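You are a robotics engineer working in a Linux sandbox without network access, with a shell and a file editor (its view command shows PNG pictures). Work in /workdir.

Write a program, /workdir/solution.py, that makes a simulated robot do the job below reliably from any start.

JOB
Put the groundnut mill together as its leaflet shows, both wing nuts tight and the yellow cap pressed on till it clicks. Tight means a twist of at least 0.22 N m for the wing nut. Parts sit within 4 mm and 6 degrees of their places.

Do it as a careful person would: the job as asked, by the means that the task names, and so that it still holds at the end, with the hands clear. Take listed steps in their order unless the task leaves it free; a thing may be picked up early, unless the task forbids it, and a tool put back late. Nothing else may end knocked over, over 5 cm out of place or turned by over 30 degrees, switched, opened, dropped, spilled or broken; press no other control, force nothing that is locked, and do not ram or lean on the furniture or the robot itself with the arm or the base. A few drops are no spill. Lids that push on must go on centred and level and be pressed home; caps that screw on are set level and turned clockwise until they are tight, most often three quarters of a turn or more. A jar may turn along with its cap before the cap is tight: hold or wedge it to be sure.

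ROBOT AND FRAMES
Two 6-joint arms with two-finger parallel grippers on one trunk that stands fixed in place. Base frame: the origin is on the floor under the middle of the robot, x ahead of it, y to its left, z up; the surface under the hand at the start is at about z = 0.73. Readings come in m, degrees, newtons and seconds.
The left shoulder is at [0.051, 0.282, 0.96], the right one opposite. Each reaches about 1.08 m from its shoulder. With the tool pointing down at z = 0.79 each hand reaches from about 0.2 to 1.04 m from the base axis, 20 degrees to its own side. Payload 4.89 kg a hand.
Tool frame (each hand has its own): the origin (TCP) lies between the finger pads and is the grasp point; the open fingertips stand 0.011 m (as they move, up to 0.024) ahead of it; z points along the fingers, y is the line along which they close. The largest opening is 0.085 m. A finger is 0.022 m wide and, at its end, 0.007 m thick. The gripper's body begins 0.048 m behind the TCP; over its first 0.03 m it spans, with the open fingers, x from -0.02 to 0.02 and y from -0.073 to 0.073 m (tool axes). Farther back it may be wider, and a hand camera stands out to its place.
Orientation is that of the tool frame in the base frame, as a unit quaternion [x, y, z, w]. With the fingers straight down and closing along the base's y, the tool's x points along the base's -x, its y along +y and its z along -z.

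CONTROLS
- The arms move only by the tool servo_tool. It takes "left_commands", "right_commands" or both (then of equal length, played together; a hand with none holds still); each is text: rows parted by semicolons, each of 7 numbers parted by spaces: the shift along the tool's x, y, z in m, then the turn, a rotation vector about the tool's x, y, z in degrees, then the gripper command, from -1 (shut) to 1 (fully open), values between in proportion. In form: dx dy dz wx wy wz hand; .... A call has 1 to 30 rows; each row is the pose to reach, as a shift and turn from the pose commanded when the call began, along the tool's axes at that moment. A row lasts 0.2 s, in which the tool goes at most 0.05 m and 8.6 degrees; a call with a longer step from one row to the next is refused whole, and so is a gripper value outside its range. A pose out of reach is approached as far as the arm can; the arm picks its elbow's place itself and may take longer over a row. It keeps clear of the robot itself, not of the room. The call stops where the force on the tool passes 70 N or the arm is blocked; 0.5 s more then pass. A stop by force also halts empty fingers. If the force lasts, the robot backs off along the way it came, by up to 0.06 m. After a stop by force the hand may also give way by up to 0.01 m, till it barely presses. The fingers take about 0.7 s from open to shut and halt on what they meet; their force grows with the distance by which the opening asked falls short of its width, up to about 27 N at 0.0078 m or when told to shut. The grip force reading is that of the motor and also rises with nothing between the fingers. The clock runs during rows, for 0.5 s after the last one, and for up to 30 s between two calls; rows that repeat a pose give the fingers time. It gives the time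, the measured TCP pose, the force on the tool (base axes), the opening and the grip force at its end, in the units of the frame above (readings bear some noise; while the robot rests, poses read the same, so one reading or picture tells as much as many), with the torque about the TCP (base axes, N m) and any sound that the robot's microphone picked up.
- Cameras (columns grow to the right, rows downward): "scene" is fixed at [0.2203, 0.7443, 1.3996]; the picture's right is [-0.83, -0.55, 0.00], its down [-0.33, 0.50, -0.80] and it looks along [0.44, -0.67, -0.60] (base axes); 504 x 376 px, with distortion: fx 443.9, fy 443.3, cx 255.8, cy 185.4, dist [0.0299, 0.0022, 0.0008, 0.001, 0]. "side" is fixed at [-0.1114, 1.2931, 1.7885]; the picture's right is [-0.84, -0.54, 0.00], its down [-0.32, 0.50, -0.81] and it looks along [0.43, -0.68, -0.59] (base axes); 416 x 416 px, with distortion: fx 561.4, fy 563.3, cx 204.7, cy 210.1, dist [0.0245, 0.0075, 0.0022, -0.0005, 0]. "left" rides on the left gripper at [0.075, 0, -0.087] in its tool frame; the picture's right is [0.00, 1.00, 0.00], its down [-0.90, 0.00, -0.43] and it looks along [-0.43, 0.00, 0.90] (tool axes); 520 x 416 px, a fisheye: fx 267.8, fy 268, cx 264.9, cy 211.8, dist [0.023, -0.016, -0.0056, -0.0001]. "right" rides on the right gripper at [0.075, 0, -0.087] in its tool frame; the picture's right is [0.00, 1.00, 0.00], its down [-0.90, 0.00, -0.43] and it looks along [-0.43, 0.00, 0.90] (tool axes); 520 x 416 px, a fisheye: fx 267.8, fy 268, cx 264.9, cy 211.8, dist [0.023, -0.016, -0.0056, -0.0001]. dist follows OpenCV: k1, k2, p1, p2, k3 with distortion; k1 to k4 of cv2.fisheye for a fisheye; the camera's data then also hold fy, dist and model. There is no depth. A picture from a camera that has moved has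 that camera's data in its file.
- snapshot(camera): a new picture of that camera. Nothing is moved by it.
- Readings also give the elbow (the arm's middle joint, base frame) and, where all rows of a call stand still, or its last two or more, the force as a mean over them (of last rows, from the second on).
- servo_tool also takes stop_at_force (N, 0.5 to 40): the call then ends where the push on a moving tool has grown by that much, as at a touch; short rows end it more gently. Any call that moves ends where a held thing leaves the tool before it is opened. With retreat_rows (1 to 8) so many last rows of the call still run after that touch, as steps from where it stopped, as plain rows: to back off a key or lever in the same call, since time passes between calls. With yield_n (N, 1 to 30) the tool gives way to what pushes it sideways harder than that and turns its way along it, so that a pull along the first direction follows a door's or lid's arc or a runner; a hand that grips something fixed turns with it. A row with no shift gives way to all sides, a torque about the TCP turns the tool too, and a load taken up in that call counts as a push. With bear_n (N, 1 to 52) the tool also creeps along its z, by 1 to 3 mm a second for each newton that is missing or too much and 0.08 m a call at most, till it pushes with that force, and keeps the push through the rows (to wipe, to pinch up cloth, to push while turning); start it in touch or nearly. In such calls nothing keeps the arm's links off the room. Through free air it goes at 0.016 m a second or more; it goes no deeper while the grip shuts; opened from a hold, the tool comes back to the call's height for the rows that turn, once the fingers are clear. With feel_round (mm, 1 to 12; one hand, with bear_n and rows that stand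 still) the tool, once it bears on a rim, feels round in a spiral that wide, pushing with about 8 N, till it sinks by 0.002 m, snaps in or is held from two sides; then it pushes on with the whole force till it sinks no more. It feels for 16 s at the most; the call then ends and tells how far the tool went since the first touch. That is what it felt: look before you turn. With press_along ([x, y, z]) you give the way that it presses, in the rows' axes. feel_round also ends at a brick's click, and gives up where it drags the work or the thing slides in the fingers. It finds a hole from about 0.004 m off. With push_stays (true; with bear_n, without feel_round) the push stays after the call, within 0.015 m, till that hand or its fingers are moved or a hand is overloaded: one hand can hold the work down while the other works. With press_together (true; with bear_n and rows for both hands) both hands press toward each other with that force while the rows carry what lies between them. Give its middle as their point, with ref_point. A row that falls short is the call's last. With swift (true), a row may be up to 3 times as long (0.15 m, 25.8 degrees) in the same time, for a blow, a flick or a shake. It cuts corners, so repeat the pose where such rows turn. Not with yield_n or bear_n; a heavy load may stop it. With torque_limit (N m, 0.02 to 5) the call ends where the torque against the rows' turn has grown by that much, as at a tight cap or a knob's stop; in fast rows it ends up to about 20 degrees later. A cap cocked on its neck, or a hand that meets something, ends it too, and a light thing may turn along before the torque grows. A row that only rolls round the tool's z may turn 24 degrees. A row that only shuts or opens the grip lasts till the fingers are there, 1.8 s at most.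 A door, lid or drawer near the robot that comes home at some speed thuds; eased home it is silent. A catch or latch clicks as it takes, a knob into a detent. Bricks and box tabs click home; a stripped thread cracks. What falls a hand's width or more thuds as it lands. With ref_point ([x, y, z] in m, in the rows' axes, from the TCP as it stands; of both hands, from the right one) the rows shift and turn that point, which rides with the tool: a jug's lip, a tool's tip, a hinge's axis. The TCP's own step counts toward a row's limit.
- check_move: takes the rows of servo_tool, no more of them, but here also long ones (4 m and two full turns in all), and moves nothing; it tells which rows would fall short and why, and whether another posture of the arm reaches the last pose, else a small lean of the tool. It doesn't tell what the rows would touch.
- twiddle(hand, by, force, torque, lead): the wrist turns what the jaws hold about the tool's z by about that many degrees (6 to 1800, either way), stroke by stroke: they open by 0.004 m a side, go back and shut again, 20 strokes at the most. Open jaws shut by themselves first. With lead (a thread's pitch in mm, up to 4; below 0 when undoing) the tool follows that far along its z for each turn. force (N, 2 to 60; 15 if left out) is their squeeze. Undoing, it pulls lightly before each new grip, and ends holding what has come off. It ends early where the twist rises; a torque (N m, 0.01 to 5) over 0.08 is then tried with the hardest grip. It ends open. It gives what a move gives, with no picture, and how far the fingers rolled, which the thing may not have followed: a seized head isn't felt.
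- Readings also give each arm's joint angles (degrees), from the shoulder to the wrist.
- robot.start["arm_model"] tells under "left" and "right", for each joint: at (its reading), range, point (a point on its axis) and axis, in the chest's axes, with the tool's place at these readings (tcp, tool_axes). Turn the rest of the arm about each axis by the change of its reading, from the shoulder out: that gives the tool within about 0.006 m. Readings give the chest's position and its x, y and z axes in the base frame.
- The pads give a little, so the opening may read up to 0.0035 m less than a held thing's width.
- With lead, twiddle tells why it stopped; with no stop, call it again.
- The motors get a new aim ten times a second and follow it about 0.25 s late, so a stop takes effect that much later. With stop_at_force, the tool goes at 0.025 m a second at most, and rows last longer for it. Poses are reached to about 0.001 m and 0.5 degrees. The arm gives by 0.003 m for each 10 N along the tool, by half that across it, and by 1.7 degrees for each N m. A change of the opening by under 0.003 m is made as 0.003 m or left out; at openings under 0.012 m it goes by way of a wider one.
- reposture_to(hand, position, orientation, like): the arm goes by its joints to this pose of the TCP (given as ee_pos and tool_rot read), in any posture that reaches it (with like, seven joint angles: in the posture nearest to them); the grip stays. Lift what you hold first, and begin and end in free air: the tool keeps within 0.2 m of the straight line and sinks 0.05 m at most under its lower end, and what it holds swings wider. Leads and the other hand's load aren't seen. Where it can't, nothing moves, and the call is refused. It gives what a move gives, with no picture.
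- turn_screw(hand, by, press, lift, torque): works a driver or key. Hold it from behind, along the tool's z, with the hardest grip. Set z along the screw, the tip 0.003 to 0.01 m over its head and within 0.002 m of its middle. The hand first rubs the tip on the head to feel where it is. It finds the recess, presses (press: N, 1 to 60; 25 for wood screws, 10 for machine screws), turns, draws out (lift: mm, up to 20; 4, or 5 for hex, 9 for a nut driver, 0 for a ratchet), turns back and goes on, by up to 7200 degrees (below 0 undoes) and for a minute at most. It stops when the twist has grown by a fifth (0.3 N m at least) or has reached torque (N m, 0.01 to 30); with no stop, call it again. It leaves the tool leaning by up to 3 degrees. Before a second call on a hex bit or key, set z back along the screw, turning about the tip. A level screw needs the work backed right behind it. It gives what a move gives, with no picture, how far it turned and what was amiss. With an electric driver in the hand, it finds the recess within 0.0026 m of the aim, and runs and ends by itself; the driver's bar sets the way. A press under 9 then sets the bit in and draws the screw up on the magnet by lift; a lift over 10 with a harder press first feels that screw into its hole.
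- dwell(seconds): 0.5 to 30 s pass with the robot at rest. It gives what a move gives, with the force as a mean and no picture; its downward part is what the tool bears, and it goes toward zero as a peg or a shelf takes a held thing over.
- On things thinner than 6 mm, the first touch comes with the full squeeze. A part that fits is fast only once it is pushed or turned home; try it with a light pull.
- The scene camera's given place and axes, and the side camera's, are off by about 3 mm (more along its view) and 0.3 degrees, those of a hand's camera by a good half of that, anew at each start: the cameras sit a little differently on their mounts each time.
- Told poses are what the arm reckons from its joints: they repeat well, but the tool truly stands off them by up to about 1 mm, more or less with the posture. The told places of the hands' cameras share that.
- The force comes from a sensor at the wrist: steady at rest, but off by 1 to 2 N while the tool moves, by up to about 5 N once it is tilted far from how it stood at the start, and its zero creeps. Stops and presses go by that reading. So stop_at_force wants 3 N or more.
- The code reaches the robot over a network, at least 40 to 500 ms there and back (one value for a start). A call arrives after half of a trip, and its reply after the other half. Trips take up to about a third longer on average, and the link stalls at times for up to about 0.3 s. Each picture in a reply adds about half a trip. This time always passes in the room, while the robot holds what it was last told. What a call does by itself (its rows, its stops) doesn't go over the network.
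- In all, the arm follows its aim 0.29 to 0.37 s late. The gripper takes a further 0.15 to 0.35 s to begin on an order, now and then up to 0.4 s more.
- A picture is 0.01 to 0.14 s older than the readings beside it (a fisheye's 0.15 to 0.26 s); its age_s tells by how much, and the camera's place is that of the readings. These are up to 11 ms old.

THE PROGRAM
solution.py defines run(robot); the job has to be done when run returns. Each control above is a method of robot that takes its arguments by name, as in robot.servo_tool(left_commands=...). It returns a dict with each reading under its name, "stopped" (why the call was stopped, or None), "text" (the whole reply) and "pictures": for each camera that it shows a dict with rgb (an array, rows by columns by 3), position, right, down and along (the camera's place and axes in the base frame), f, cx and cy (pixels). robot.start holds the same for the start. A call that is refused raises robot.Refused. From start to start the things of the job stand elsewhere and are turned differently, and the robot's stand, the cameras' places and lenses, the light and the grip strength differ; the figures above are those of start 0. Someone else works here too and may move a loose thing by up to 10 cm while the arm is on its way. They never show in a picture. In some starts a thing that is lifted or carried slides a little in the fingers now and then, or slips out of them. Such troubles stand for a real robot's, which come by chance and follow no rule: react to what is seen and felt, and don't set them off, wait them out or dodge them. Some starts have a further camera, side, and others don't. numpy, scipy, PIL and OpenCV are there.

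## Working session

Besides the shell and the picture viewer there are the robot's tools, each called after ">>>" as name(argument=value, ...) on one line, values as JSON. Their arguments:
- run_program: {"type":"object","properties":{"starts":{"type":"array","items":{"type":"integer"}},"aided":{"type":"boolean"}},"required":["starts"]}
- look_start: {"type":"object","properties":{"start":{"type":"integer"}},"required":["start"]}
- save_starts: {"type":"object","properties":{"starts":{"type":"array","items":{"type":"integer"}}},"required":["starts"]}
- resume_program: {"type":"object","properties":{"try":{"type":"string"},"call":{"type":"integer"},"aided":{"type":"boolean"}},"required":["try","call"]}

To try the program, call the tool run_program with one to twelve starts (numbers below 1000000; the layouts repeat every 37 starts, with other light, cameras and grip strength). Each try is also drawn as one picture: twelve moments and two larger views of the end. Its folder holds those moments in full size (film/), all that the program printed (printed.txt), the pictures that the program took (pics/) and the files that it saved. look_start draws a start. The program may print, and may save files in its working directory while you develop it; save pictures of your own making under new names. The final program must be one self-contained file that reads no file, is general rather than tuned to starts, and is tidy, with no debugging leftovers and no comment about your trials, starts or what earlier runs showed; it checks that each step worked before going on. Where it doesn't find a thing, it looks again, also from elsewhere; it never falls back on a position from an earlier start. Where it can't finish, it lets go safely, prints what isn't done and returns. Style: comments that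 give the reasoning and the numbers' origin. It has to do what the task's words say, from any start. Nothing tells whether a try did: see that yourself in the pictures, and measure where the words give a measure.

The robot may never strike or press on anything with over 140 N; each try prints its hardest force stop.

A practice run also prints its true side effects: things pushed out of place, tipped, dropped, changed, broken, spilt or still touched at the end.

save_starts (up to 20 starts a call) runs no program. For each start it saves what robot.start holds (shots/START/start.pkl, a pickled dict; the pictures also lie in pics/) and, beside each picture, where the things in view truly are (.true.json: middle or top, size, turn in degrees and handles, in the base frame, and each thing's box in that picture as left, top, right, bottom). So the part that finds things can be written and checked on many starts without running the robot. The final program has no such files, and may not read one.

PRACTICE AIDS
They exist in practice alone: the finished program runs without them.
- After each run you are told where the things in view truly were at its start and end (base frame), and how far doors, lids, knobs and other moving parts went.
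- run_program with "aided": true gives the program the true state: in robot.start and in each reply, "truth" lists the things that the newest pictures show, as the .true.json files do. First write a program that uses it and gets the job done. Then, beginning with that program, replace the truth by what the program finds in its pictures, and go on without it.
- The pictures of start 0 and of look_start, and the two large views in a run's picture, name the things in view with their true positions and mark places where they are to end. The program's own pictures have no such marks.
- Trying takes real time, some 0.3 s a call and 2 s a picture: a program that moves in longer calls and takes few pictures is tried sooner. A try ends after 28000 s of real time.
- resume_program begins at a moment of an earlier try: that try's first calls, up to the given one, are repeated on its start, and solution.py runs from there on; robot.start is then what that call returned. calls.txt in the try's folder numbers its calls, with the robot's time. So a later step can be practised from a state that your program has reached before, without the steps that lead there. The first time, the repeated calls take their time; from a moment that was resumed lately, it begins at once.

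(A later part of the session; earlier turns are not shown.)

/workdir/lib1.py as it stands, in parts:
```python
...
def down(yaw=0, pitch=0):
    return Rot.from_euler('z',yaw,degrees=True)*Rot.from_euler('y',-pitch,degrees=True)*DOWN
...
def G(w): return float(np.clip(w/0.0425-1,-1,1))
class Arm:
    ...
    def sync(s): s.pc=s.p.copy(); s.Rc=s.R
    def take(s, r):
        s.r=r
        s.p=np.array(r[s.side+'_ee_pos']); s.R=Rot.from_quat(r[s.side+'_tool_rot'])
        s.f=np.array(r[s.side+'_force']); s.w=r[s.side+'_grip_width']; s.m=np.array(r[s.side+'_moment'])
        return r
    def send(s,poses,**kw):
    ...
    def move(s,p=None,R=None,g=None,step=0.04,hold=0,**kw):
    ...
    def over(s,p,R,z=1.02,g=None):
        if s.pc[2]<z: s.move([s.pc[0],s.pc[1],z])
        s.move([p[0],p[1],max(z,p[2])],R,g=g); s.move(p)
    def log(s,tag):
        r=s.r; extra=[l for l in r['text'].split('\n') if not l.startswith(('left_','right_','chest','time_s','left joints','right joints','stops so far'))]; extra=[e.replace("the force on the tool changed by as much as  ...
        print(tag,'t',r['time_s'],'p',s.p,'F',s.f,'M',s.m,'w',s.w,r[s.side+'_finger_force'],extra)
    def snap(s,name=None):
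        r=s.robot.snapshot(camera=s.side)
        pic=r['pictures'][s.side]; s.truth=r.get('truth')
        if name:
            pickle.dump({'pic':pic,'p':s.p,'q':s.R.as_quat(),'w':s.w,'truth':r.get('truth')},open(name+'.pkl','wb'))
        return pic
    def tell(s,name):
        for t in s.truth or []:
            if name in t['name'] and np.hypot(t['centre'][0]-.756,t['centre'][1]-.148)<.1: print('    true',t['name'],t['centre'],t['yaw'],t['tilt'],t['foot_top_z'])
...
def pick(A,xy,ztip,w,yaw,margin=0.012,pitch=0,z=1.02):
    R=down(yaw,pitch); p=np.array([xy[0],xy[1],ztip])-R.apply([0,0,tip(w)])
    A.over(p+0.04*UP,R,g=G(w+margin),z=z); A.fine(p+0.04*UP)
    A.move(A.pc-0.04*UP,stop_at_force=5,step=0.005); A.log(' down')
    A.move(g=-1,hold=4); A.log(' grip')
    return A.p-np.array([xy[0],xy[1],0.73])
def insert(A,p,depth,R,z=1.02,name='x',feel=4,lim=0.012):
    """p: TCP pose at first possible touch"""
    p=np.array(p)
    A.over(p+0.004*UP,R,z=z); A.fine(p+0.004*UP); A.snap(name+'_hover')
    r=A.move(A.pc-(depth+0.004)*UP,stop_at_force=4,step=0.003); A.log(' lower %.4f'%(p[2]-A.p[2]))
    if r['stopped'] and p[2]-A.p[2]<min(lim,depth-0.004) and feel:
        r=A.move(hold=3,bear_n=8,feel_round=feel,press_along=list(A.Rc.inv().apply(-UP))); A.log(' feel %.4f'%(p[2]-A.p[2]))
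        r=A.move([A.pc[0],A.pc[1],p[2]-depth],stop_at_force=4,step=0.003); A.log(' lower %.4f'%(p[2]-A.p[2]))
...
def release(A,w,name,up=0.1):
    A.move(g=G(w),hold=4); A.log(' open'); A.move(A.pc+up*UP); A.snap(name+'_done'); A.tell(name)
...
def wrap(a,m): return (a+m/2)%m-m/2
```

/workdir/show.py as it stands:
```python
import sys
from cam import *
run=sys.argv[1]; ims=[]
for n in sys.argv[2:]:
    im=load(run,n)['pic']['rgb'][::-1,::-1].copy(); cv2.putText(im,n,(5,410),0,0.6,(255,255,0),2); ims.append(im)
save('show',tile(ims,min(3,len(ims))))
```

>>> resume_program(try="018_start111", call=317, aided=true)

```text
start 111: the program ran to its end; ended at 767 s after 91 calls; force stops 0; side effects: none; picture: runs/019_start111/film.png
truly, at the start (base frame, m): mill base middle [0.756, 0.148, 0.823], turned -89.0 degrees; paste pan middle [0.822, 0.354, 0.747], turned -29.0 degrees; spindle bush middle [0.891, 0.162, 0.748], turned 90.0 degrees; mill spindle middle [0.81, -0.058, 0.843], turned -95.0 degrees; grinding burr middle [0.559, 0.392, 0.737], turned -104.0 degrees; feed worm middle [0.512, 0.303, 0.75], turned -180.0 degrees; post spacer middle [0.504, -0.05, 0.762], turned -5.0 degrees; post spacer middle [0.775, -0.16, 0.762], turned -173.0 degrees; post spacer middle [0.915, -0.046, 0.762], turned -109.0 degrees; post spacer middle [0.707, -0.099, 0.762], turned 104.0 degrees; grinding plate middle [0.637, 0.149, 0.736], turned -89.0 degrees; mill hopper middle [0.668, 0.352, 0.76], turned -89.0 degrees; mill bridge middle [0.539, 0.077, 0.736], turned 72.0 degrees; mill crank middle [0.596, -0.092, 0.759], turned 1.0 degrees; wing nut middle [0.908, 0.077, 0.739], turned -84.0 degrees; wing nut middle [0.521, -0.146, 0.739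], turned 160.0 degrees
truly, at the end (base frame, m): mill base middle [0.756, 0.148, 0.823], turned -89.0 degrees; paste pan middle [0.755, 0.148, 0.761], turned -74.0 degrees; mill spindle middle [0.756, 0.148, 0.852], turned -96.0 degrees; grinding burr middle [0.756, 0.147, 0.798], turned -95.0 degrees; feed worm middle [0.755, 0.148, 0.826], turned -157.0 degrees; post spacer middle [0.754, 0.215, 0.776], turned 7.0 degrees; post spacer middle [0.754, 0.215, 0.853], turned -169.0 degrees; post spacer middle [0.757, 0.08, 0.853], turned -109.0 degrees; post spacer middle [0.757, 0.08, 0.776], turned 115.0 degrees; grinding plate middle [0.755, 0.147, 0.814], turned -89.0 degrees; mill hopper middle [0.755, 0.148, 0.841], turned -115.0 degrees; mill bridge middle [0.755, 0.148, 0.891], turned 91.0 degrees; mill crank middle [0.915, 0.135, 0.743], turned 122.0 degrees; wing nut middle [0.908, 0.077, 0.739], turned -84.0 degrees; wing nut middle [0.754, 0.216, 0.906], turned -105.0 degrees; spindle cap middle [0.756, 0.148, 0.953], turned 88.0 degrees
60.1 t 665.8 p [0.7539 0.2156 0.925 ] F [-0.7  0.5  0.8] M [-0.06  0.04  0.13] w 0.0173 20.9 []
    true wing nut [0.754, 0.216, 0.906] -105.0 0 [0.897, 0.915]
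    true mill base [0.756, 0.148, 0.823] -89.0 0 [0.73, 0.917]
 open t 668.2 p [0.7539 0.2156 0.9251] F [0.2 0.3 0.3] M [-0.05  0.03  0.02] w 0.0304 0.1 []
{'name': 'mill crank', 'centre': [0.596, -0.092, 0.759], 'size': [0.11, 0.026, 0.058], 'yaw': 1.0, 'tilt': 0, 'foot_top_z': [0.73, 0.788]}
 down t 689.2 p [ 0.5535 -0.0929  0.7569] F [0.7 0.  0.3] M [0.   0.11 0.02] w 0.0383 0.0 []
 grip t 691.7 p [ 0.5535 -0.0929  0.7568] F [ 0.2 -0.2  0.4] M [0.03 0.11 0.  ] w 0.0259 20.7 []
[{'name': 'mill spindle', 'centre': [0.755, 0.148, 0.852], 'size': [0.026, 0.026, 0.202], 'yaw': -96.0, 'tilt': 1, 'foot_top_z': [0.751, 0.953]}, {'name': 'spindle cap', 'centre': [0.61, -0.04, 0.739], 'size': [0.023, 0.022, 0.018], 'yaw': 89.0, 'tilt': 0, 'foot_top_z': [0.73, 0.748]}]
 lower 0.0055 t 709.5 p [0.7586 0.1486 0.9743] F [8.1 2.8 0.2] M [ 0.01 -0.15 -0.01] w 0.0256 20.9 ['stopped in row 6 (left hand): F']
 feel 0.0116 t 715.1 p [0.7619 0.151  0.9682] F [ 0.  -0.6  1.6] M [ 0.01  0.03 -0.02] w 0.0256 20.5 ['the left tool went since the first touch: [0.0034, 0.0024, -0.0059]', 'stopped in row 4 (left hand): it sank and bears again, or is held from two sides; the commanded pose is now the measured one']
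 lower 0.0116 t 716.4 p [0.7619 0.1509 0.9682] F [ 0.  -0.4  1.7] M [ 0.01 -0.01 -0.01] w 0.0256 21.0 ['stopped in row 3 (left hand): F']
 open t 718.7 p [0.7619 0.1509 0.9682] F [ 0.1 -0.6 -0.3] M [0.11 0.03 0.02] w 0.0364 0.3 []
 down t 729.8 p [ 0.6101 -0.0402  0.7563] F [0.4 0.1 1. ] M [-0.01  0.08  0.03] w 0.0311 0.0 []
 grip t 732.1 p [ 0.6101 -0.0402  0.7563] F [0.4 0.3 0.9] M [-0.04  0.08  0.02] w 0.0223 21.0 []
 lower 0.0076 t 744.9 p [0.7555 0.1478 0.9717] F [-0.1  0.2  2.3] M [-0.03  0.08  0.01] w 0.0223 20.8 ['stopped in row 7 (left hand): F']
 press 8 t 747.6 p [0.7558 0.1475 0.9712] F [-1.6  0.8  8.5] M [-0.07  0.04  0.01] w 0.0223 21.1 []
 press 14 t 750.3 p [0.7557 0.1472 0.97  ] F [-4.6  0.8 14.9] M [-0.03  0.18  0.  ] w 0.0223 20.8 ['heard: snap']
 press 20 t 753.0 p [0.7565 0.1474 0.9674] F [-2.3  0.7 18. ] M [0.08 0.14 0.02] w 0.0223 20.9 []
 press 26 t 755.6 p [0.7566 0.1475 0.9522] F [-0.5  0.8 18.3] M [0.07 0.01 0.04] w 0.022 20.8 []
 open t 758.4 p [0.7566 0.1475 0.9523] F [-0.2 -0.3  1. ] M [ 0.05 -0.02  0.02] w 0.0301 0.1 []
    true spindle cap [0.756, 0.148, 0.953] 88.0 0 [0.944, 0.962]
```

```bash
cd /workdir; cat runs/019_start111/printed.txt | cut -c1-200 | head -34; python3 show.py 019 nut_tight crank_held crank_hover cap_held cap_done o4
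```

```text
 grip t 609.3 p [0.7541 0.2162 0.9255] F [ 0.6 -0.5  0.5] M [0.08 0.08 0.01] w 0.0164 21.2 []
 turn 0 yaw -90.2 t 613.2 p [0.7542 0.2152 0.925 ] F [-1.2 -3.   1.3] M [-0.14  0.16  0.04] w 0.0164 21.1 []
    true wing nut [0.754, 0.216, 0.908] 90.0 0 [0.899, 0.917]
 grip t 621.2 p [0.7539 0.2158 0.9252] F [-2.2  0.3  0.1] M [-0.03  0.1   0.  ] w 0.0164 21.0 []
 turn 1 yaw -90.2 t 625.1 p [0.7539 0.2156 0.9246] F [-4.  -0.3  1.2] M [ 0.   -0.06  0.04] w 0.0164 20.8 []
    true wing nut [0.754, 0.216, 0.907] -90.0 0 [0.898, 0.916]
 grip t 632.7 p [0.754  0.2156 0.9252] F [-2.3 -0.2  0.2] M [ 0.09  0.09 -0.01] w 0.0164 20.7 []
 turn 2 yaw -89.9 t 636.6 p [0.7539 0.2156 0.9246] F [-2.8  0.   0.4] M [0.   0.   0.04] w 0.0164 20.9 []
    true wing nut [0.754, 0.216, 0.906] 90.0 0 [0.897, 0.915]
 grip t 644.1 p [0.7539 0.2155 0.9256] F [-1.3  0.7  0.4] M [-0.08  0.13  0.  ] w 0.0164 21.1 []
 turn 3 yaw -89.8 t 648.0 p [0.754  0.2158 0.925 ] F [-2.8 -0.5  0.3] M [0.   0.15 0.12] w 0.0164 21.4 []
    true wing nut [0.754, 0.216, 0.906] -89.0 0 [0.897, 0.915]
 grip t 655.3 p [0.7539 0.2156 0.9252] F [-1.1  0.1  0. ] M [ 0.   -0.06  0.01] w 0.0167 20.9 []
 turn 4 yaw 71.7 t 656.7 p [0.754  0.2158 0.9251] F [0.  0.5 0.4] M [0.01 0.1  0.02] w 0.0167 20.5 ['stopped in row 3 (left hand): the torque grew by the amount asked; the commanded pose is now the me
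    true wing nut [0.754, 0.216, 0.906] -104.0 0 [0.897, 0.915]
    true mill base [0.756, 0.148, 0.823] -89.0 0 [0.73, 0.917]
 inch yaw 70.3 t 658.4 p [0.7539 0.2156 0.9251] F [0.6 0.1 1.3] M [-0.04  0.19  0.15] w 0.0167 21.6 []
 inch yaw 68.2 t 659.9 p [0.7539 0.2157 0.9251] F [0.1 0.  1.5] M [0.01 0.07 0.13] w 0.0173 20.8 []
 inch yaw 66.3 t 661.4 p [0.7539 0.2157 0.9251] F [0.9 0.4 0.3] M [-0.04  0.16  0.15] w 0.0173 21.2 []
 inch yaw 64.3 t 662.9 p [0.7539 0.2157 0.9251] F [-0.4  0.1  0.5] M [-0.02  0.03  0.12] w 0.0173 20.6 []
 inch yaw 62.3 t 664.4 p [0.7539 0.2157 0.9251] F [-0.7 -0.2  0.9] M [ 0.04 -0.09  0.12] w 0.0173 21.0 []
 inch yaw 60.1 t 665.8 p [0.7539 0.2156 0.925 ] F [-0.7  0.5  0.8] M [-0.06  0.04  0.13] w 0.0173 20.9 []
    true wing nut [0.754, 0.216, 0.906] -105.0 0 [0.897, 0.915]
    true mill base [0.756, 0.148, 0.823] -89.0 0 [0.73, 0.917]
 open t 668.2 p [0.7539 0.2156 0.9251] F [0.2 0.3 0.3] M [-0.05  0.03  0.02] w 0.0304 0.1 []
{'name': 'mill crank', 'centre': [0.596, -0.092, 0.759], 'size': [0.11, 0.026, 0.058], 'yaw': 1.0, 'tilt': 0, 'foot_top_z': [0.73, 0.788]}
 down t 689.2 p [ 0.5535 -0.0929  0.7569] F [0.7 0.  0.3] M [0.   0.11 0.02] w 0.0383 0.0 []
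 grip t 691.7 p [ 0.5535 -0.0929  0.7568] F [ 0.2 -0.2  0.4] M [0.03 0.11 0.  ] w 0.0259 20.7 []
[{'name': 'mill spindle', 'centre': [0.755, 0.148, 0.852], 'size': [0.026, 0.026, 0.202], 'yaw': -96.0, 'tilt': 1, 'foot_top_z': [0.751, 0.953]}, {'name': 'spindle cap', 'centre': [0.61, -0.04, 0.739]
 lower 0.0055 t 709.5 p [0.7586 0.1486 0.9743] F [8.1 2.8 0.2] M [ 0.01 -0.15 -0.01] w 0.0256 20.9 ['stopped in row 6 (left hand): F']
 feel 0.0116 t 715.1 p [0.7619 0.151  0.9682] F [ 0.  -0.6  1.6] M [ 0.01  0.03 -0.02] w 0.0256 20.5 ['the left tool went since the first touch: [0.0034, 0.0024, -0.0059]', 'stopped in row 4 (left han
 lower 0.0116 t 716.4 p [0.7619 0.1509 0.9682] F [ 0.  -0.4  1.7] M [ 0.01 -0.01 -0.01] w 0.0256 21.0 ['stopped in row 3 (left hand): F']
 open t 718.7 p [0.7619 0.1509 0.9682] F [ 0.1 -0.6 -0.3] M [0.11 0.03 0.02] w 0.0364 0.3 []
 down t 729.8 p [ 0.6101 -0.0402  0.7563] F [0.4 0.1 1. ] M [-0.01  0.08  0.03] w 0.0311 0.0 []
```

View /workdir/v/show.png

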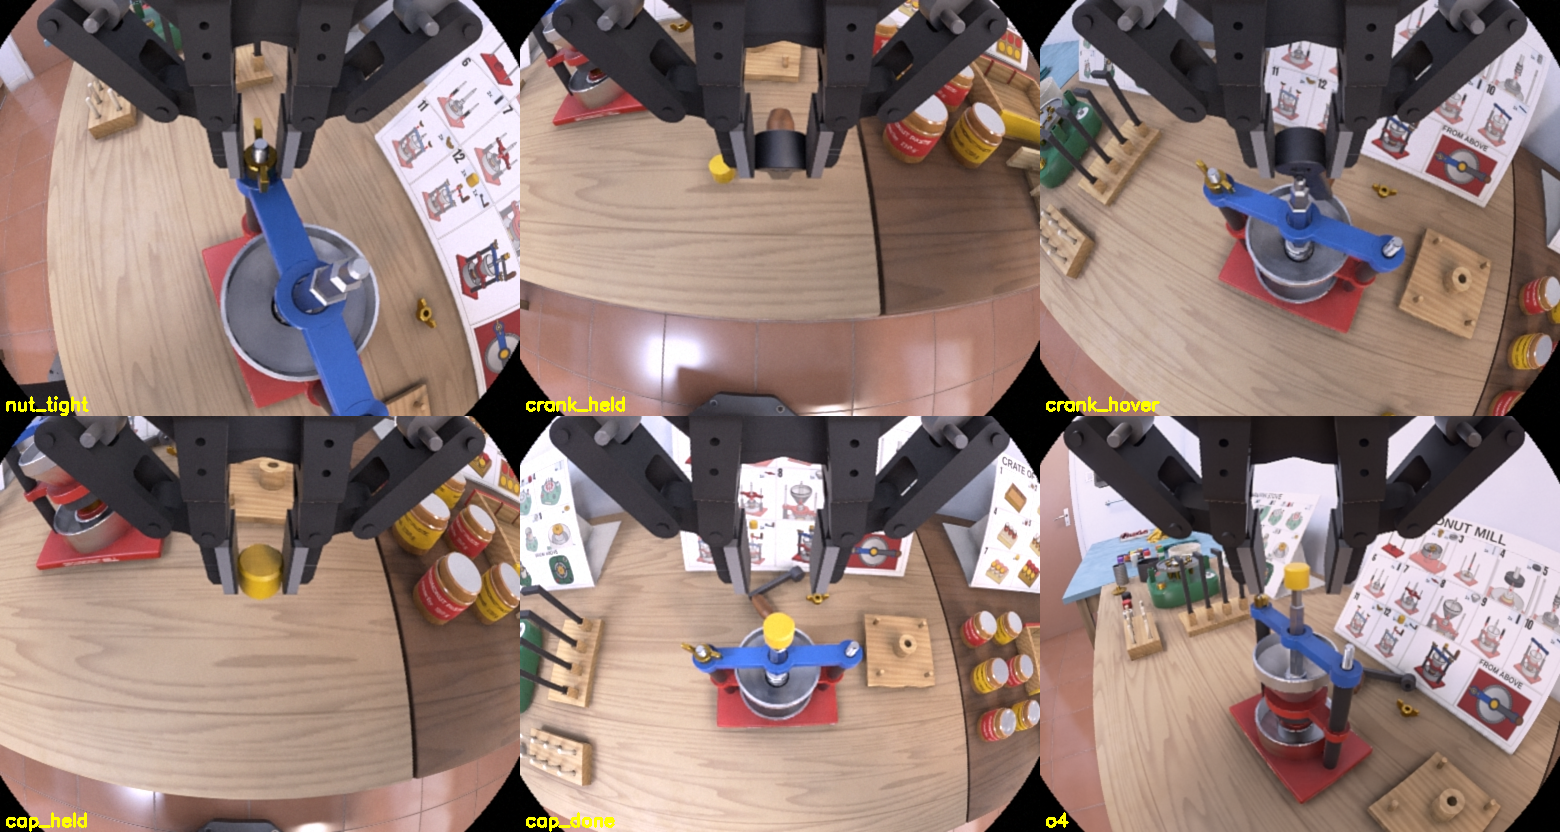

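```bash
cd /workdir; grep -n "66[0-9]\.\|65[0-9]\." runs/019_start111/calls.txt | head -20; cat > exp4.py <<'E'
def run(robot):
    L=Arm(robot,'left'); Rr=Arm(robot,'right')
    B=np.array([0.7557,0.148,0.73]); U=np.array([np.cos(np.radians(91)),np.sin(np.radians(91)),0])
    yaw=lambda: np.degrees(np.arctan2(*(L.R.apply([0,1,0])[[0,1]]*[-1,1])))
    for k in range(22):
        if abs(L.m[2])>0.40: break
        L.send([(L.pc,L.Rc*Rot.from_euler('z',3,degrees=True),-1)]*3); print(f'inch yaw {yaw():.1f}',L.m,L.w,L.r['left_finger_force'],[l for l in L.r['text'].split('\n') if 'heard' in l])
    L.snap('nut_form'); L.tell('nut'); L.tell('base')
    L.move(g=G(0.04),hold=3); L.move(L.pc+0.1*UP); L.move([0.6,0.1,1.03],down(0))
    L.over([0.55,-0.09,0.9],down(0)); L.snap(); t=[t for t in L.truth if 'crank' in t['name']][0]
    d=np.array([np.cos(np.radians(t['yaw'])),np.sin(np.radians(t['yaw']))])
    hub=np.array(t['centre'][:2])-0.042*d
    h=pick(L,hub,0.739,0.026,t['yaw']-90); L.move(L.pc+0.1*UP); L.snap('crank_held')
    L.over([0.7,0.148,1.03],down(0)); L.snap(); L.tell('crank')
    sy=[t for t in L.truth if t['name']=='mill spindle'][0]['yaw']
    insert(L,B+h+[0,0,0.223],0.04,down(wrap(sy-90,60)),name='crank',z=1.03,lim=0.025); release(L,0.036,'crank')
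    # second nut by twiddle, by its wing tips
    L.over([0.8,0.05,1.03],down(0))
    R=down(-84+90,0)
    h=pick(L,[0.908,0.077],0.738,0.040,6,z=1.0); L.move(L.pc+0.05*UP); L.snap('nut2_held')
    insert(L,B+h-0.068*U+[0,0,0.187],0.02,down(90),name='nut2',z=1.03,feel=0)
    for k in range(3):
        r=L.take(robot.twiddle(hand='left',by=720,force=20,torque=0.3,lead=1.3)); L.sync(); L.log('twiddle'); L.snap(f'tw{k}'); L.tell('nut')
    L.move(L.pc+0.08*UP,g=G(0.05))
E
cat lib1.py exp4.py > solution.py
```

```text
337:337 650.0 s servo_tool
338:338 650.2 s snapshot
339:339 653.0 s servo_tool
340:340 655.3 s servo_tool
341:341 656.7 s servo_tool
342:342 656.9 s snapshot
343:343 658.4 s servo_tool
344:344 659.9 s servo_tool
345:345 661.4 s servo_tool
346:346 662.9 s servo_tool
347:347 664.4 s servo_tool
348:348 665.8 s servo_tool
349:349 666.0 s snapshot
350:350 668.2 s servo_tool
351:351 669.8 s servo_tool
```

>>> resume_program(try="019_start111", call=348, aided=true)

```text
start 111: the program ran to its end; ended at 745 s after 49 calls; force stops 0; side effects: none; picture: runs/020_start111/film.png
truly, at the start (base frame, m): mill base middle [0.756, 0.148, 0.823], turned -89.0 degrees; paste pan middle [0.822, 0.354, 0.747], turned -29.0 degrees; spindle bush middle [0.891, 0.162, 0.748], turned 90.0 degrees; mill spindle middle [0.81, -0.058, 0.843], turned -95.0 degrees; grinding burr middle [0.559, 0.392, 0.737], turned -104.0 degrees; feed worm middle [0.512, 0.303, 0.75], turned -180.0 degrees; post spacer middle [0.504, -0.05, 0.762], turned -5.0 degrees; post spacer middle [0.775, -0.16, 0.762], turned -173.0 degrees; post spacer middle [0.915, -0.046, 0.762], turned -109.0 degrees; post spacer middle [0.707, -0.099, 0.762], turned 104.0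 degrees; grinding plate middle [0.637, 0.149, 0.736], turned -89.0 degrees; mill hopper middle [0.668, 0.352, 0.76], turned -89.0 degrees; mill bridge middle [0.539, 0.077, 0.736], turned 72.0 degrees; mill crank middle [0.596, -0.092, 0.759], turned 1.0 degrees; wing nut middle [0.908, 0.077, 0.739], turned -84.0 degrees; wing nut middle [0.521, -0.146, 0.739], turned 160.0 degrees
truly, at the end (base frame, m): mill base middle [0.756, 0.148, 0.823], turned -89.0 degrees; paste pan middle [0.755, 0.148, 0.761], turned -74.0 degrees; mill spindle middle [0.756, 0.148, 0.852], turned -95.0 degrees; grinding burr middle [0.755, 0.147, 0.799], turned -95.0 degrees; feed worm middle [0.756, 0.147, 0.826], turned -156.0 degrees; post spacer middle [0.754, 0.215, 0.776], turned 7.0 degrees; post spacer middle [0.754, 0.216, 0.853], turned -169.0 degrees; post spacer middle [0.757, 0.08, 0.853], turned -109.0 degrees; post spacer middle [0.757, 0.08, 0.776], turned 115.0 degrees; grinding plate middle [0.755, 0.148, 0.814], turned -89.0 degrees; mill hopper middle [0.755, 0.147, 0.841], turned -113.0 degrees; mill bridge middle [0.755, 0.148, 0.891], turned 91.0 degrees; mill crank middle [0.76, 0.191, 0.952], turned 85.0 degrees; wing nut middle [0.908, 0.077, 0.739], turned -84.0 degrees; wing nut middle [0.754, 0.216, 0.906], turned -124.0 degrees; spindle cap middle [0.61, -0.04, 0.739], turned 89.0 degrees
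inch yaw 57.2 [-0.02  0.03  0.11] 0.0173 20.5 []
inch yaw 54.1 [0.01 0.21 0.1 ] 0.0173 20.6 []
inch yaw 51.1 [-0.07 -0.01  0.08] 0.0173 20.7 []
inch yaw 47.9 [-0.02 -0.03  0.07] 0.0173 20.6 []
inch yaw 45.2 [-0.01  0.05  0.16] 0.0173 20.5 []
inch yaw 42.5 [0.04 0.1  0.24] 0.0173 20.9 []
inch yaw 39.3 [ 0.15 -0.01  0.19] 0.0173 20.9 []
inch yaw 36.4 [-0.13  0.08  0.28] 0.0173 20.2 []
inch yaw 33.5 [-0.31  0.01  0.33] 0.0173 20.7 []
inch yaw 30.4 [0.24 0.01 0.3 ] 0.0173 20.9 []
inch yaw 27.8 [-0.35  0.07  0.4 ] 0.0176 20.2 []
inch yaw 24.7 [ 0.27 -0.14  0.46] 0.0176 20.9 []
    true wing nut [0.754, 0.216, 0.906] -124.0 0 [0.897, 0.915]
    true mill base [0.756, 0.148, 0.823] -89.0 0 [0.73, 0.917]
 down t 707.8 p [ 0.5544 -0.0923  0.7629] F [ 0.4 -0.3  0.2] M [0.04 0.06 0.02] w 0.0376 0.0 []
 grip t 710.2 p [ 0.5544 -0.0923  0.763 ] F [0.2 0.  0.8] M [0.04 0.03 0.03] w 0.0256 21.0 []
    true mill crank [0.701, 0.19, 1.026] 90.0 0 [0.996, 1.055]
 lower 0.0280 t 726.3 p [0.7555 0.1483 0.958 ] F [ 0.4 -0.3  1.4] M [-0.1   0.11  0.02] w 0.0256 20.6 ['stopped in row 14 (left hand): F']
 open t 728.5 p [0.7555 0.1483 0.958 ] F [0.9 0.1 0.6] M [-0.02  0.14  0.01] w 0.036 0.1 []
    true mill crank [0.76, 0.191, 0.952] 84.0 3 [0.921, 0.984]
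ABORT t 744.9 p [0.9167 0.0819 0.7945] F [0.3 0.1 0.8] M [-0.01  0.05  0.  ] w 0.052 0.1 ['the left forearm leant on something, up to 80 N', 'hardest press of base, trunk or arm so far: 79 N', 'stopped in row 9 (left hand): the arm was blocked (forearm on something outside); the commanded pose is now the measured one']
```

```bash
cd /workdir; cat > exp5.py <<'E'
def run(robot):
    L=Arm(robot,'left'); Rr=Arm(robot,'right')
    B=np.array([0.7557,0.148,0.73])
    pick(L,B[:2],0.748,0.04,91,z=1.0)
    for d in ([0,0.02,0],[0,0.02,0],[0.01,0.02,0]):
        L.move(L.pc+d,step=0.005); L.log('slide'); L.snap(); L.tell('base')
    for a in (80,65,50):
        L.move(L.pc,down(a)); L.log('turn'); L.snap(); L.tell('base')
    L.move(L.pc+[0,0,0.006],step=0.002); L.log('lift'); L.snap(); L.tell('base')
    L.move(L.pc+[0,0,0.006],step=0.002); L.log('lift'); L.snap(); L.tell('base')
    L.move(L.pc-[0,0,0.012],step=0.002,stop_at_force=20)
    L.move(g=G(0.06),hold=3); L.move(L.pc+0.25*UP)
E
cat lib1.py exp5.py > solution.py
```

```text
(no output)
```

>>> run_program(starts=[111], aided=true)

```text
start 111: the program ran to its end; ended at 8 s after 4 calls; force stops 1, the hardest at 96 N; side effects: gm base is still touched; picture: runs/021_start111/film.png
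truly, at the start (base frame, m): mill base middle [0.756, 0.148, 0.823], turned -89.0 degrees; paste pan middle [0.822, 0.354, 0.747], turned -29.0 degrees; spindle bush middle [0.891, 0.162, 0.748], turned 90.0 degrees; mill spindle middle [0.81, -0.058, 0.843], turned -95.0 degrees; grinding burr middle [0.559, 0.392, 0.737], turned -104.0 degrees; feed worm middle [0.512, 0.303, 0.75], turned -180.0 degrees; post spacer middle [0.504, -0.05, 0.762], turned -5.0 degrees; post spacer middle [0.775, -0.16, 0.762], turned -173.0 degrees; post spacer middle [0.915, -0.046, 0.762], turned -109.0 degrees; post spacer middle [0.707, -0.099, 0.762], turned 104.0 degrees; grinding plate middle [0.637, 0.149, 0.736], turned -89.0 degrees; mill hopper middle [0.668, 0.352, 0.76], turned -89.0 degrees; mill bridge middle [0.539, 0.077, 0.736], turned 72.0 degrees; mill crank middle [0.596, -0.092, 0.759], turned 1.0 degrees; wing nut middle [0.908, 0.077, 0.739], turned -84.0 degrees; wing nut middle [0.521, -0.146, 0.739], turned 160.0 degrees
truly, at the end (base frame, m): mill base middle [0.756, 0.148, 0.823], turned -89.0 degrees; paste pan middle [0.822, 0.354, 0.747], turned -29.0 degrees; spindle bush middle [0.891, 0.162, 0.748], turned 90.0 degrees; mill spindle middle [0.81, -0.058, 0.843], turned -95.0 degrees; grinding burr middle [0.559, 0.392, 0.737], turned -104.0 degrees; feed worm middle [0.512, 0.303, 0.75], turned -180.0 degrees; post spacer middle [0.504, -0.05, 0.762], turned -5.0 degrees; post spacer middle [0.775, -0.16, 0.762], turned -173.0 degrees; post spacer middle [0.915, -0.046, 0.762], turned -109.0 degrees; post spacer middle [0.707, -0.099, 0.762], turned 104.0 degrees; grinding plate middle [0.637, 0.149, 0.736], turned -89.0 degrees; mill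 hopper middle [0.668, 0.352, 0.76], turned -89.0 degrees; mill bridge middle [0.539, 0.077, 0.736], turned 72.0 degrees; mill crank middle [0.596, -0.092, 0.759], turned 1.0 degrees; wing nut middle [0.908, 0.077, 0.739], turned -84.0 degrees; wing nut middle [0.521, -0.146, 0.739], turned 160.0 degrees
ABORT t 7.9 p [0.7581 0.1433 0.8232] F [-1.5 -4.4  6.4] M [-0.07 -0.11 -0.17] w 0.0524 0.1 ['stopped in row 2 (left hand): the force on the tool passed its limit at 96 N (the readings are from after the stop); the commanded pose is now the measured one']
```

```bash
cd /workdir; sed -i 's/0.04,91,z=1.0/0.04,45,z=1.0/; s/(80,65,50)/(34,19,4)/' exp5.py; cat lib1.py exp5.py > solution.py
```

```text
(no output)
```

>>> run_program(starts=[111], aided=true)

```text
start 111: the program ran to its end; ended at 35 s after 25 calls; force stops 0; side effects: none; picture: runs/022_start111/film.png
truly, at the start (base frame, m): mill base middle [0.756, 0.148, 0.823], turned -89.0 degrees; paste pan middle [0.822, 0.354, 0.747], turned -29.0 degrees; spindle bush middle [0.891, 0.162, 0.748], turned 90.0 degrees; mill spindle middle [0.81, -0.058, 0.843], turned -95.0 degrees; grinding burr middle [0.559, 0.392, 0.737], turned -104.0 degrees; feed worm middle [0.512, 0.303, 0.75], turned -180.0 degrees; post spacer middle [0.504, -0.05, 0.762], turned -5.0 degrees; post spacer middle [0.775, -0.16, 0.762], turned -173.0 degrees; post spacer middle [0.915, -0.046, 0.762], turned -109.0 degrees; post spacer middle [0.707, -0.099, 0.762], turned 104.0 degrees; grinding plate middle [0.637, 0.149, 0.736], turned -89.0 degrees; mill hopper middle [0.668, 0.352, 0.76], turned -89.0 degrees; mill bridge middle [0.539, 0.077, 0.736], turned 72.0 degrees; mill crank middle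 [0.596, -0.092, 0.759], turned 1.0 degrees; wing nut middle [0.908, 0.077, 0.739], turned -84.0 degrees; wing nut middle [0.521, -0.146, 0.739], turned 160.0 degrees
truly, at the end (base frame, m): mill base middle [0.75, 0.212, 0.823], turned -118.0 degrees; paste pan middle [0.822, 0.354, 0.747], turned -29.0 degrees; spindle bush middle [0.891, 0.162, 0.748], turned 90.0 degrees; mill spindle middle [0.81, -0.058, 0.843], turned -95.0 degrees; grinding burr middle [0.559, 0.392, 0.737], turned -104.0 degrees; feed worm middle [0.512, 0.303, 0.75], turned -180.0 degrees; post spacer middle [0.504, -0.05, 0.762], turned -5.0 degrees; post spacer middle [0.775, -0.16, 0.762], turned -173.0 degrees; post spacer middle [0.915, -0.046, 0.762], turned -109.0 degrees; post spacer middle [0.707, -0.099, 0.762], turned 104.0 degrees; grinding plate middle [0.623, 0.156, 0.736], turned -82.0 degrees; mill hopper middle [0.668, 0.352, 0.76], turned -89.0 degrees; mill bridge middle [0.539, 0.077, 0.736], turned 72.0 degrees; mill crank middle [0.596, -0.092, 0.759], turned 1.0 degrees; wing nut middle [0.908, 0.077, 0.739], turned -84.0 degrees; wing nut middle [0.521, -0.146, 0.739], turned 160.0 degrees
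 down t 10.2 p [0.7558 0.1478 0.7708] F [-0.7 -0.4  0.2] M [ 0.06 -0.1   0.01] w 0.0524 0.1 []
 grip t 12.7 p [0.7559 0.1477 0.7709] F [ 0.3 -3.3  0.8] M [0.19 0.08 0.19] w 0.0396 20.4 []
slide t 14.3 p [0.7552 0.1642 0.7709] F [  0.4 -11.4   1. ] M [-0.07  0.06  0.18] w 0.0392 20.2 []
    true mill base [0.754, 0.162, 0.823] -90.0 0 [0.73, 0.917]
slide t 16.4 p [0.7552 0.1834 0.7709] F [  0.4 -13.    1.4] M [-0.38  0.01  0.13] w 0.0392 20.8 []
    true mill base [0.752, 0.18, 0.823] -90.0 0 [0.73, 0.917]
slide t 18.5 p [0.7641 0.2037 0.7698] F [ -2.2 -11.7   0.2] M [-0.25  0.06  0.04] w 0.0392 20.5 []
    true mill base [0.755, 0.195, 0.823] -90.0 0 [0.73, 0.917]
turn t 20.1 p [0.7676 0.2056 0.7704] F [ 6.2 -8.1 -0.9] M [-0.06 -0.21  0.13] w 0.038 17.9 []
    true mill base [0.754, 0.196, 0.823] -90.0 0 [0.73, 0.917]
turn t 22.4 p [0.7647 0.2098 0.7711] F [-4.8  1.4  1.2] M [ 0.59 -0.99  0.79] w 0.0373 20.2 []
    true mill base [0.75, 0.204, 0.824] -97.0 1 [0.73, 0.918]
turn t 24.2 p [0.7649 0.211  0.7725] F [-5.6  3.9  2.6] M [ 1.28 -1.34  0.72] w 0.0376 20.9 []
    true mill base [0.751, 0.209, 0.826] -112.0 2 [0.73, 0.921]
lift t 26.1 p [0.7654 0.212  0.7735] F [-4.6  5.7 -6.2] M [ 0.99 -1.14  0.61] w 0.0373 20.8 []
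    true mill base [0.751, 0.21, 0.826] -113.0 3 [0.73, 0.923]
lift t 28.1 p [0.7652 0.2097 0.7746] F [  0.    2.9 -15.4] M [ 0.48 -0.74  0.17] w 0.0373 20.4 []
    true mill base [0.752, 0.209, 0.828] -114.0 4 [0.729, 0.927]
```

```bash
cd /workdir; cat > exp6.py <<'E'
def run(robot):
    L=Arm(robot,'left'); Rr=Arm(robot,'right')
    Z=1.05
    Rr.move([0.45,-0.5,1.08])
    k=0
    for A,st,park in ((L,[(0.58,0.42,0,0),(0.78,0.42,0,15),(0.78,0.16,-80,0),(0.58,0.20,80,0)],[0.45,0.5,1.08]),
                 (Rr,[(0.58,-0.15,0,0),(0.78,-0.15,0,15),(0.72,0.02,80,0),(0.56,-0.05,-80,0)],[0.45,-0.5,1.08])):
        for x,y,yaw,pitch in st:
            for dx in (0,0.04):
                A.move([x+dx,y,Z],down(yaw,pitch),hold=1); A.snap('s%02d'%k); k+=1
        A.move(park,down(0))
E
cat lib1.py exp6.py > solution.py
```

```text
(no output)
```

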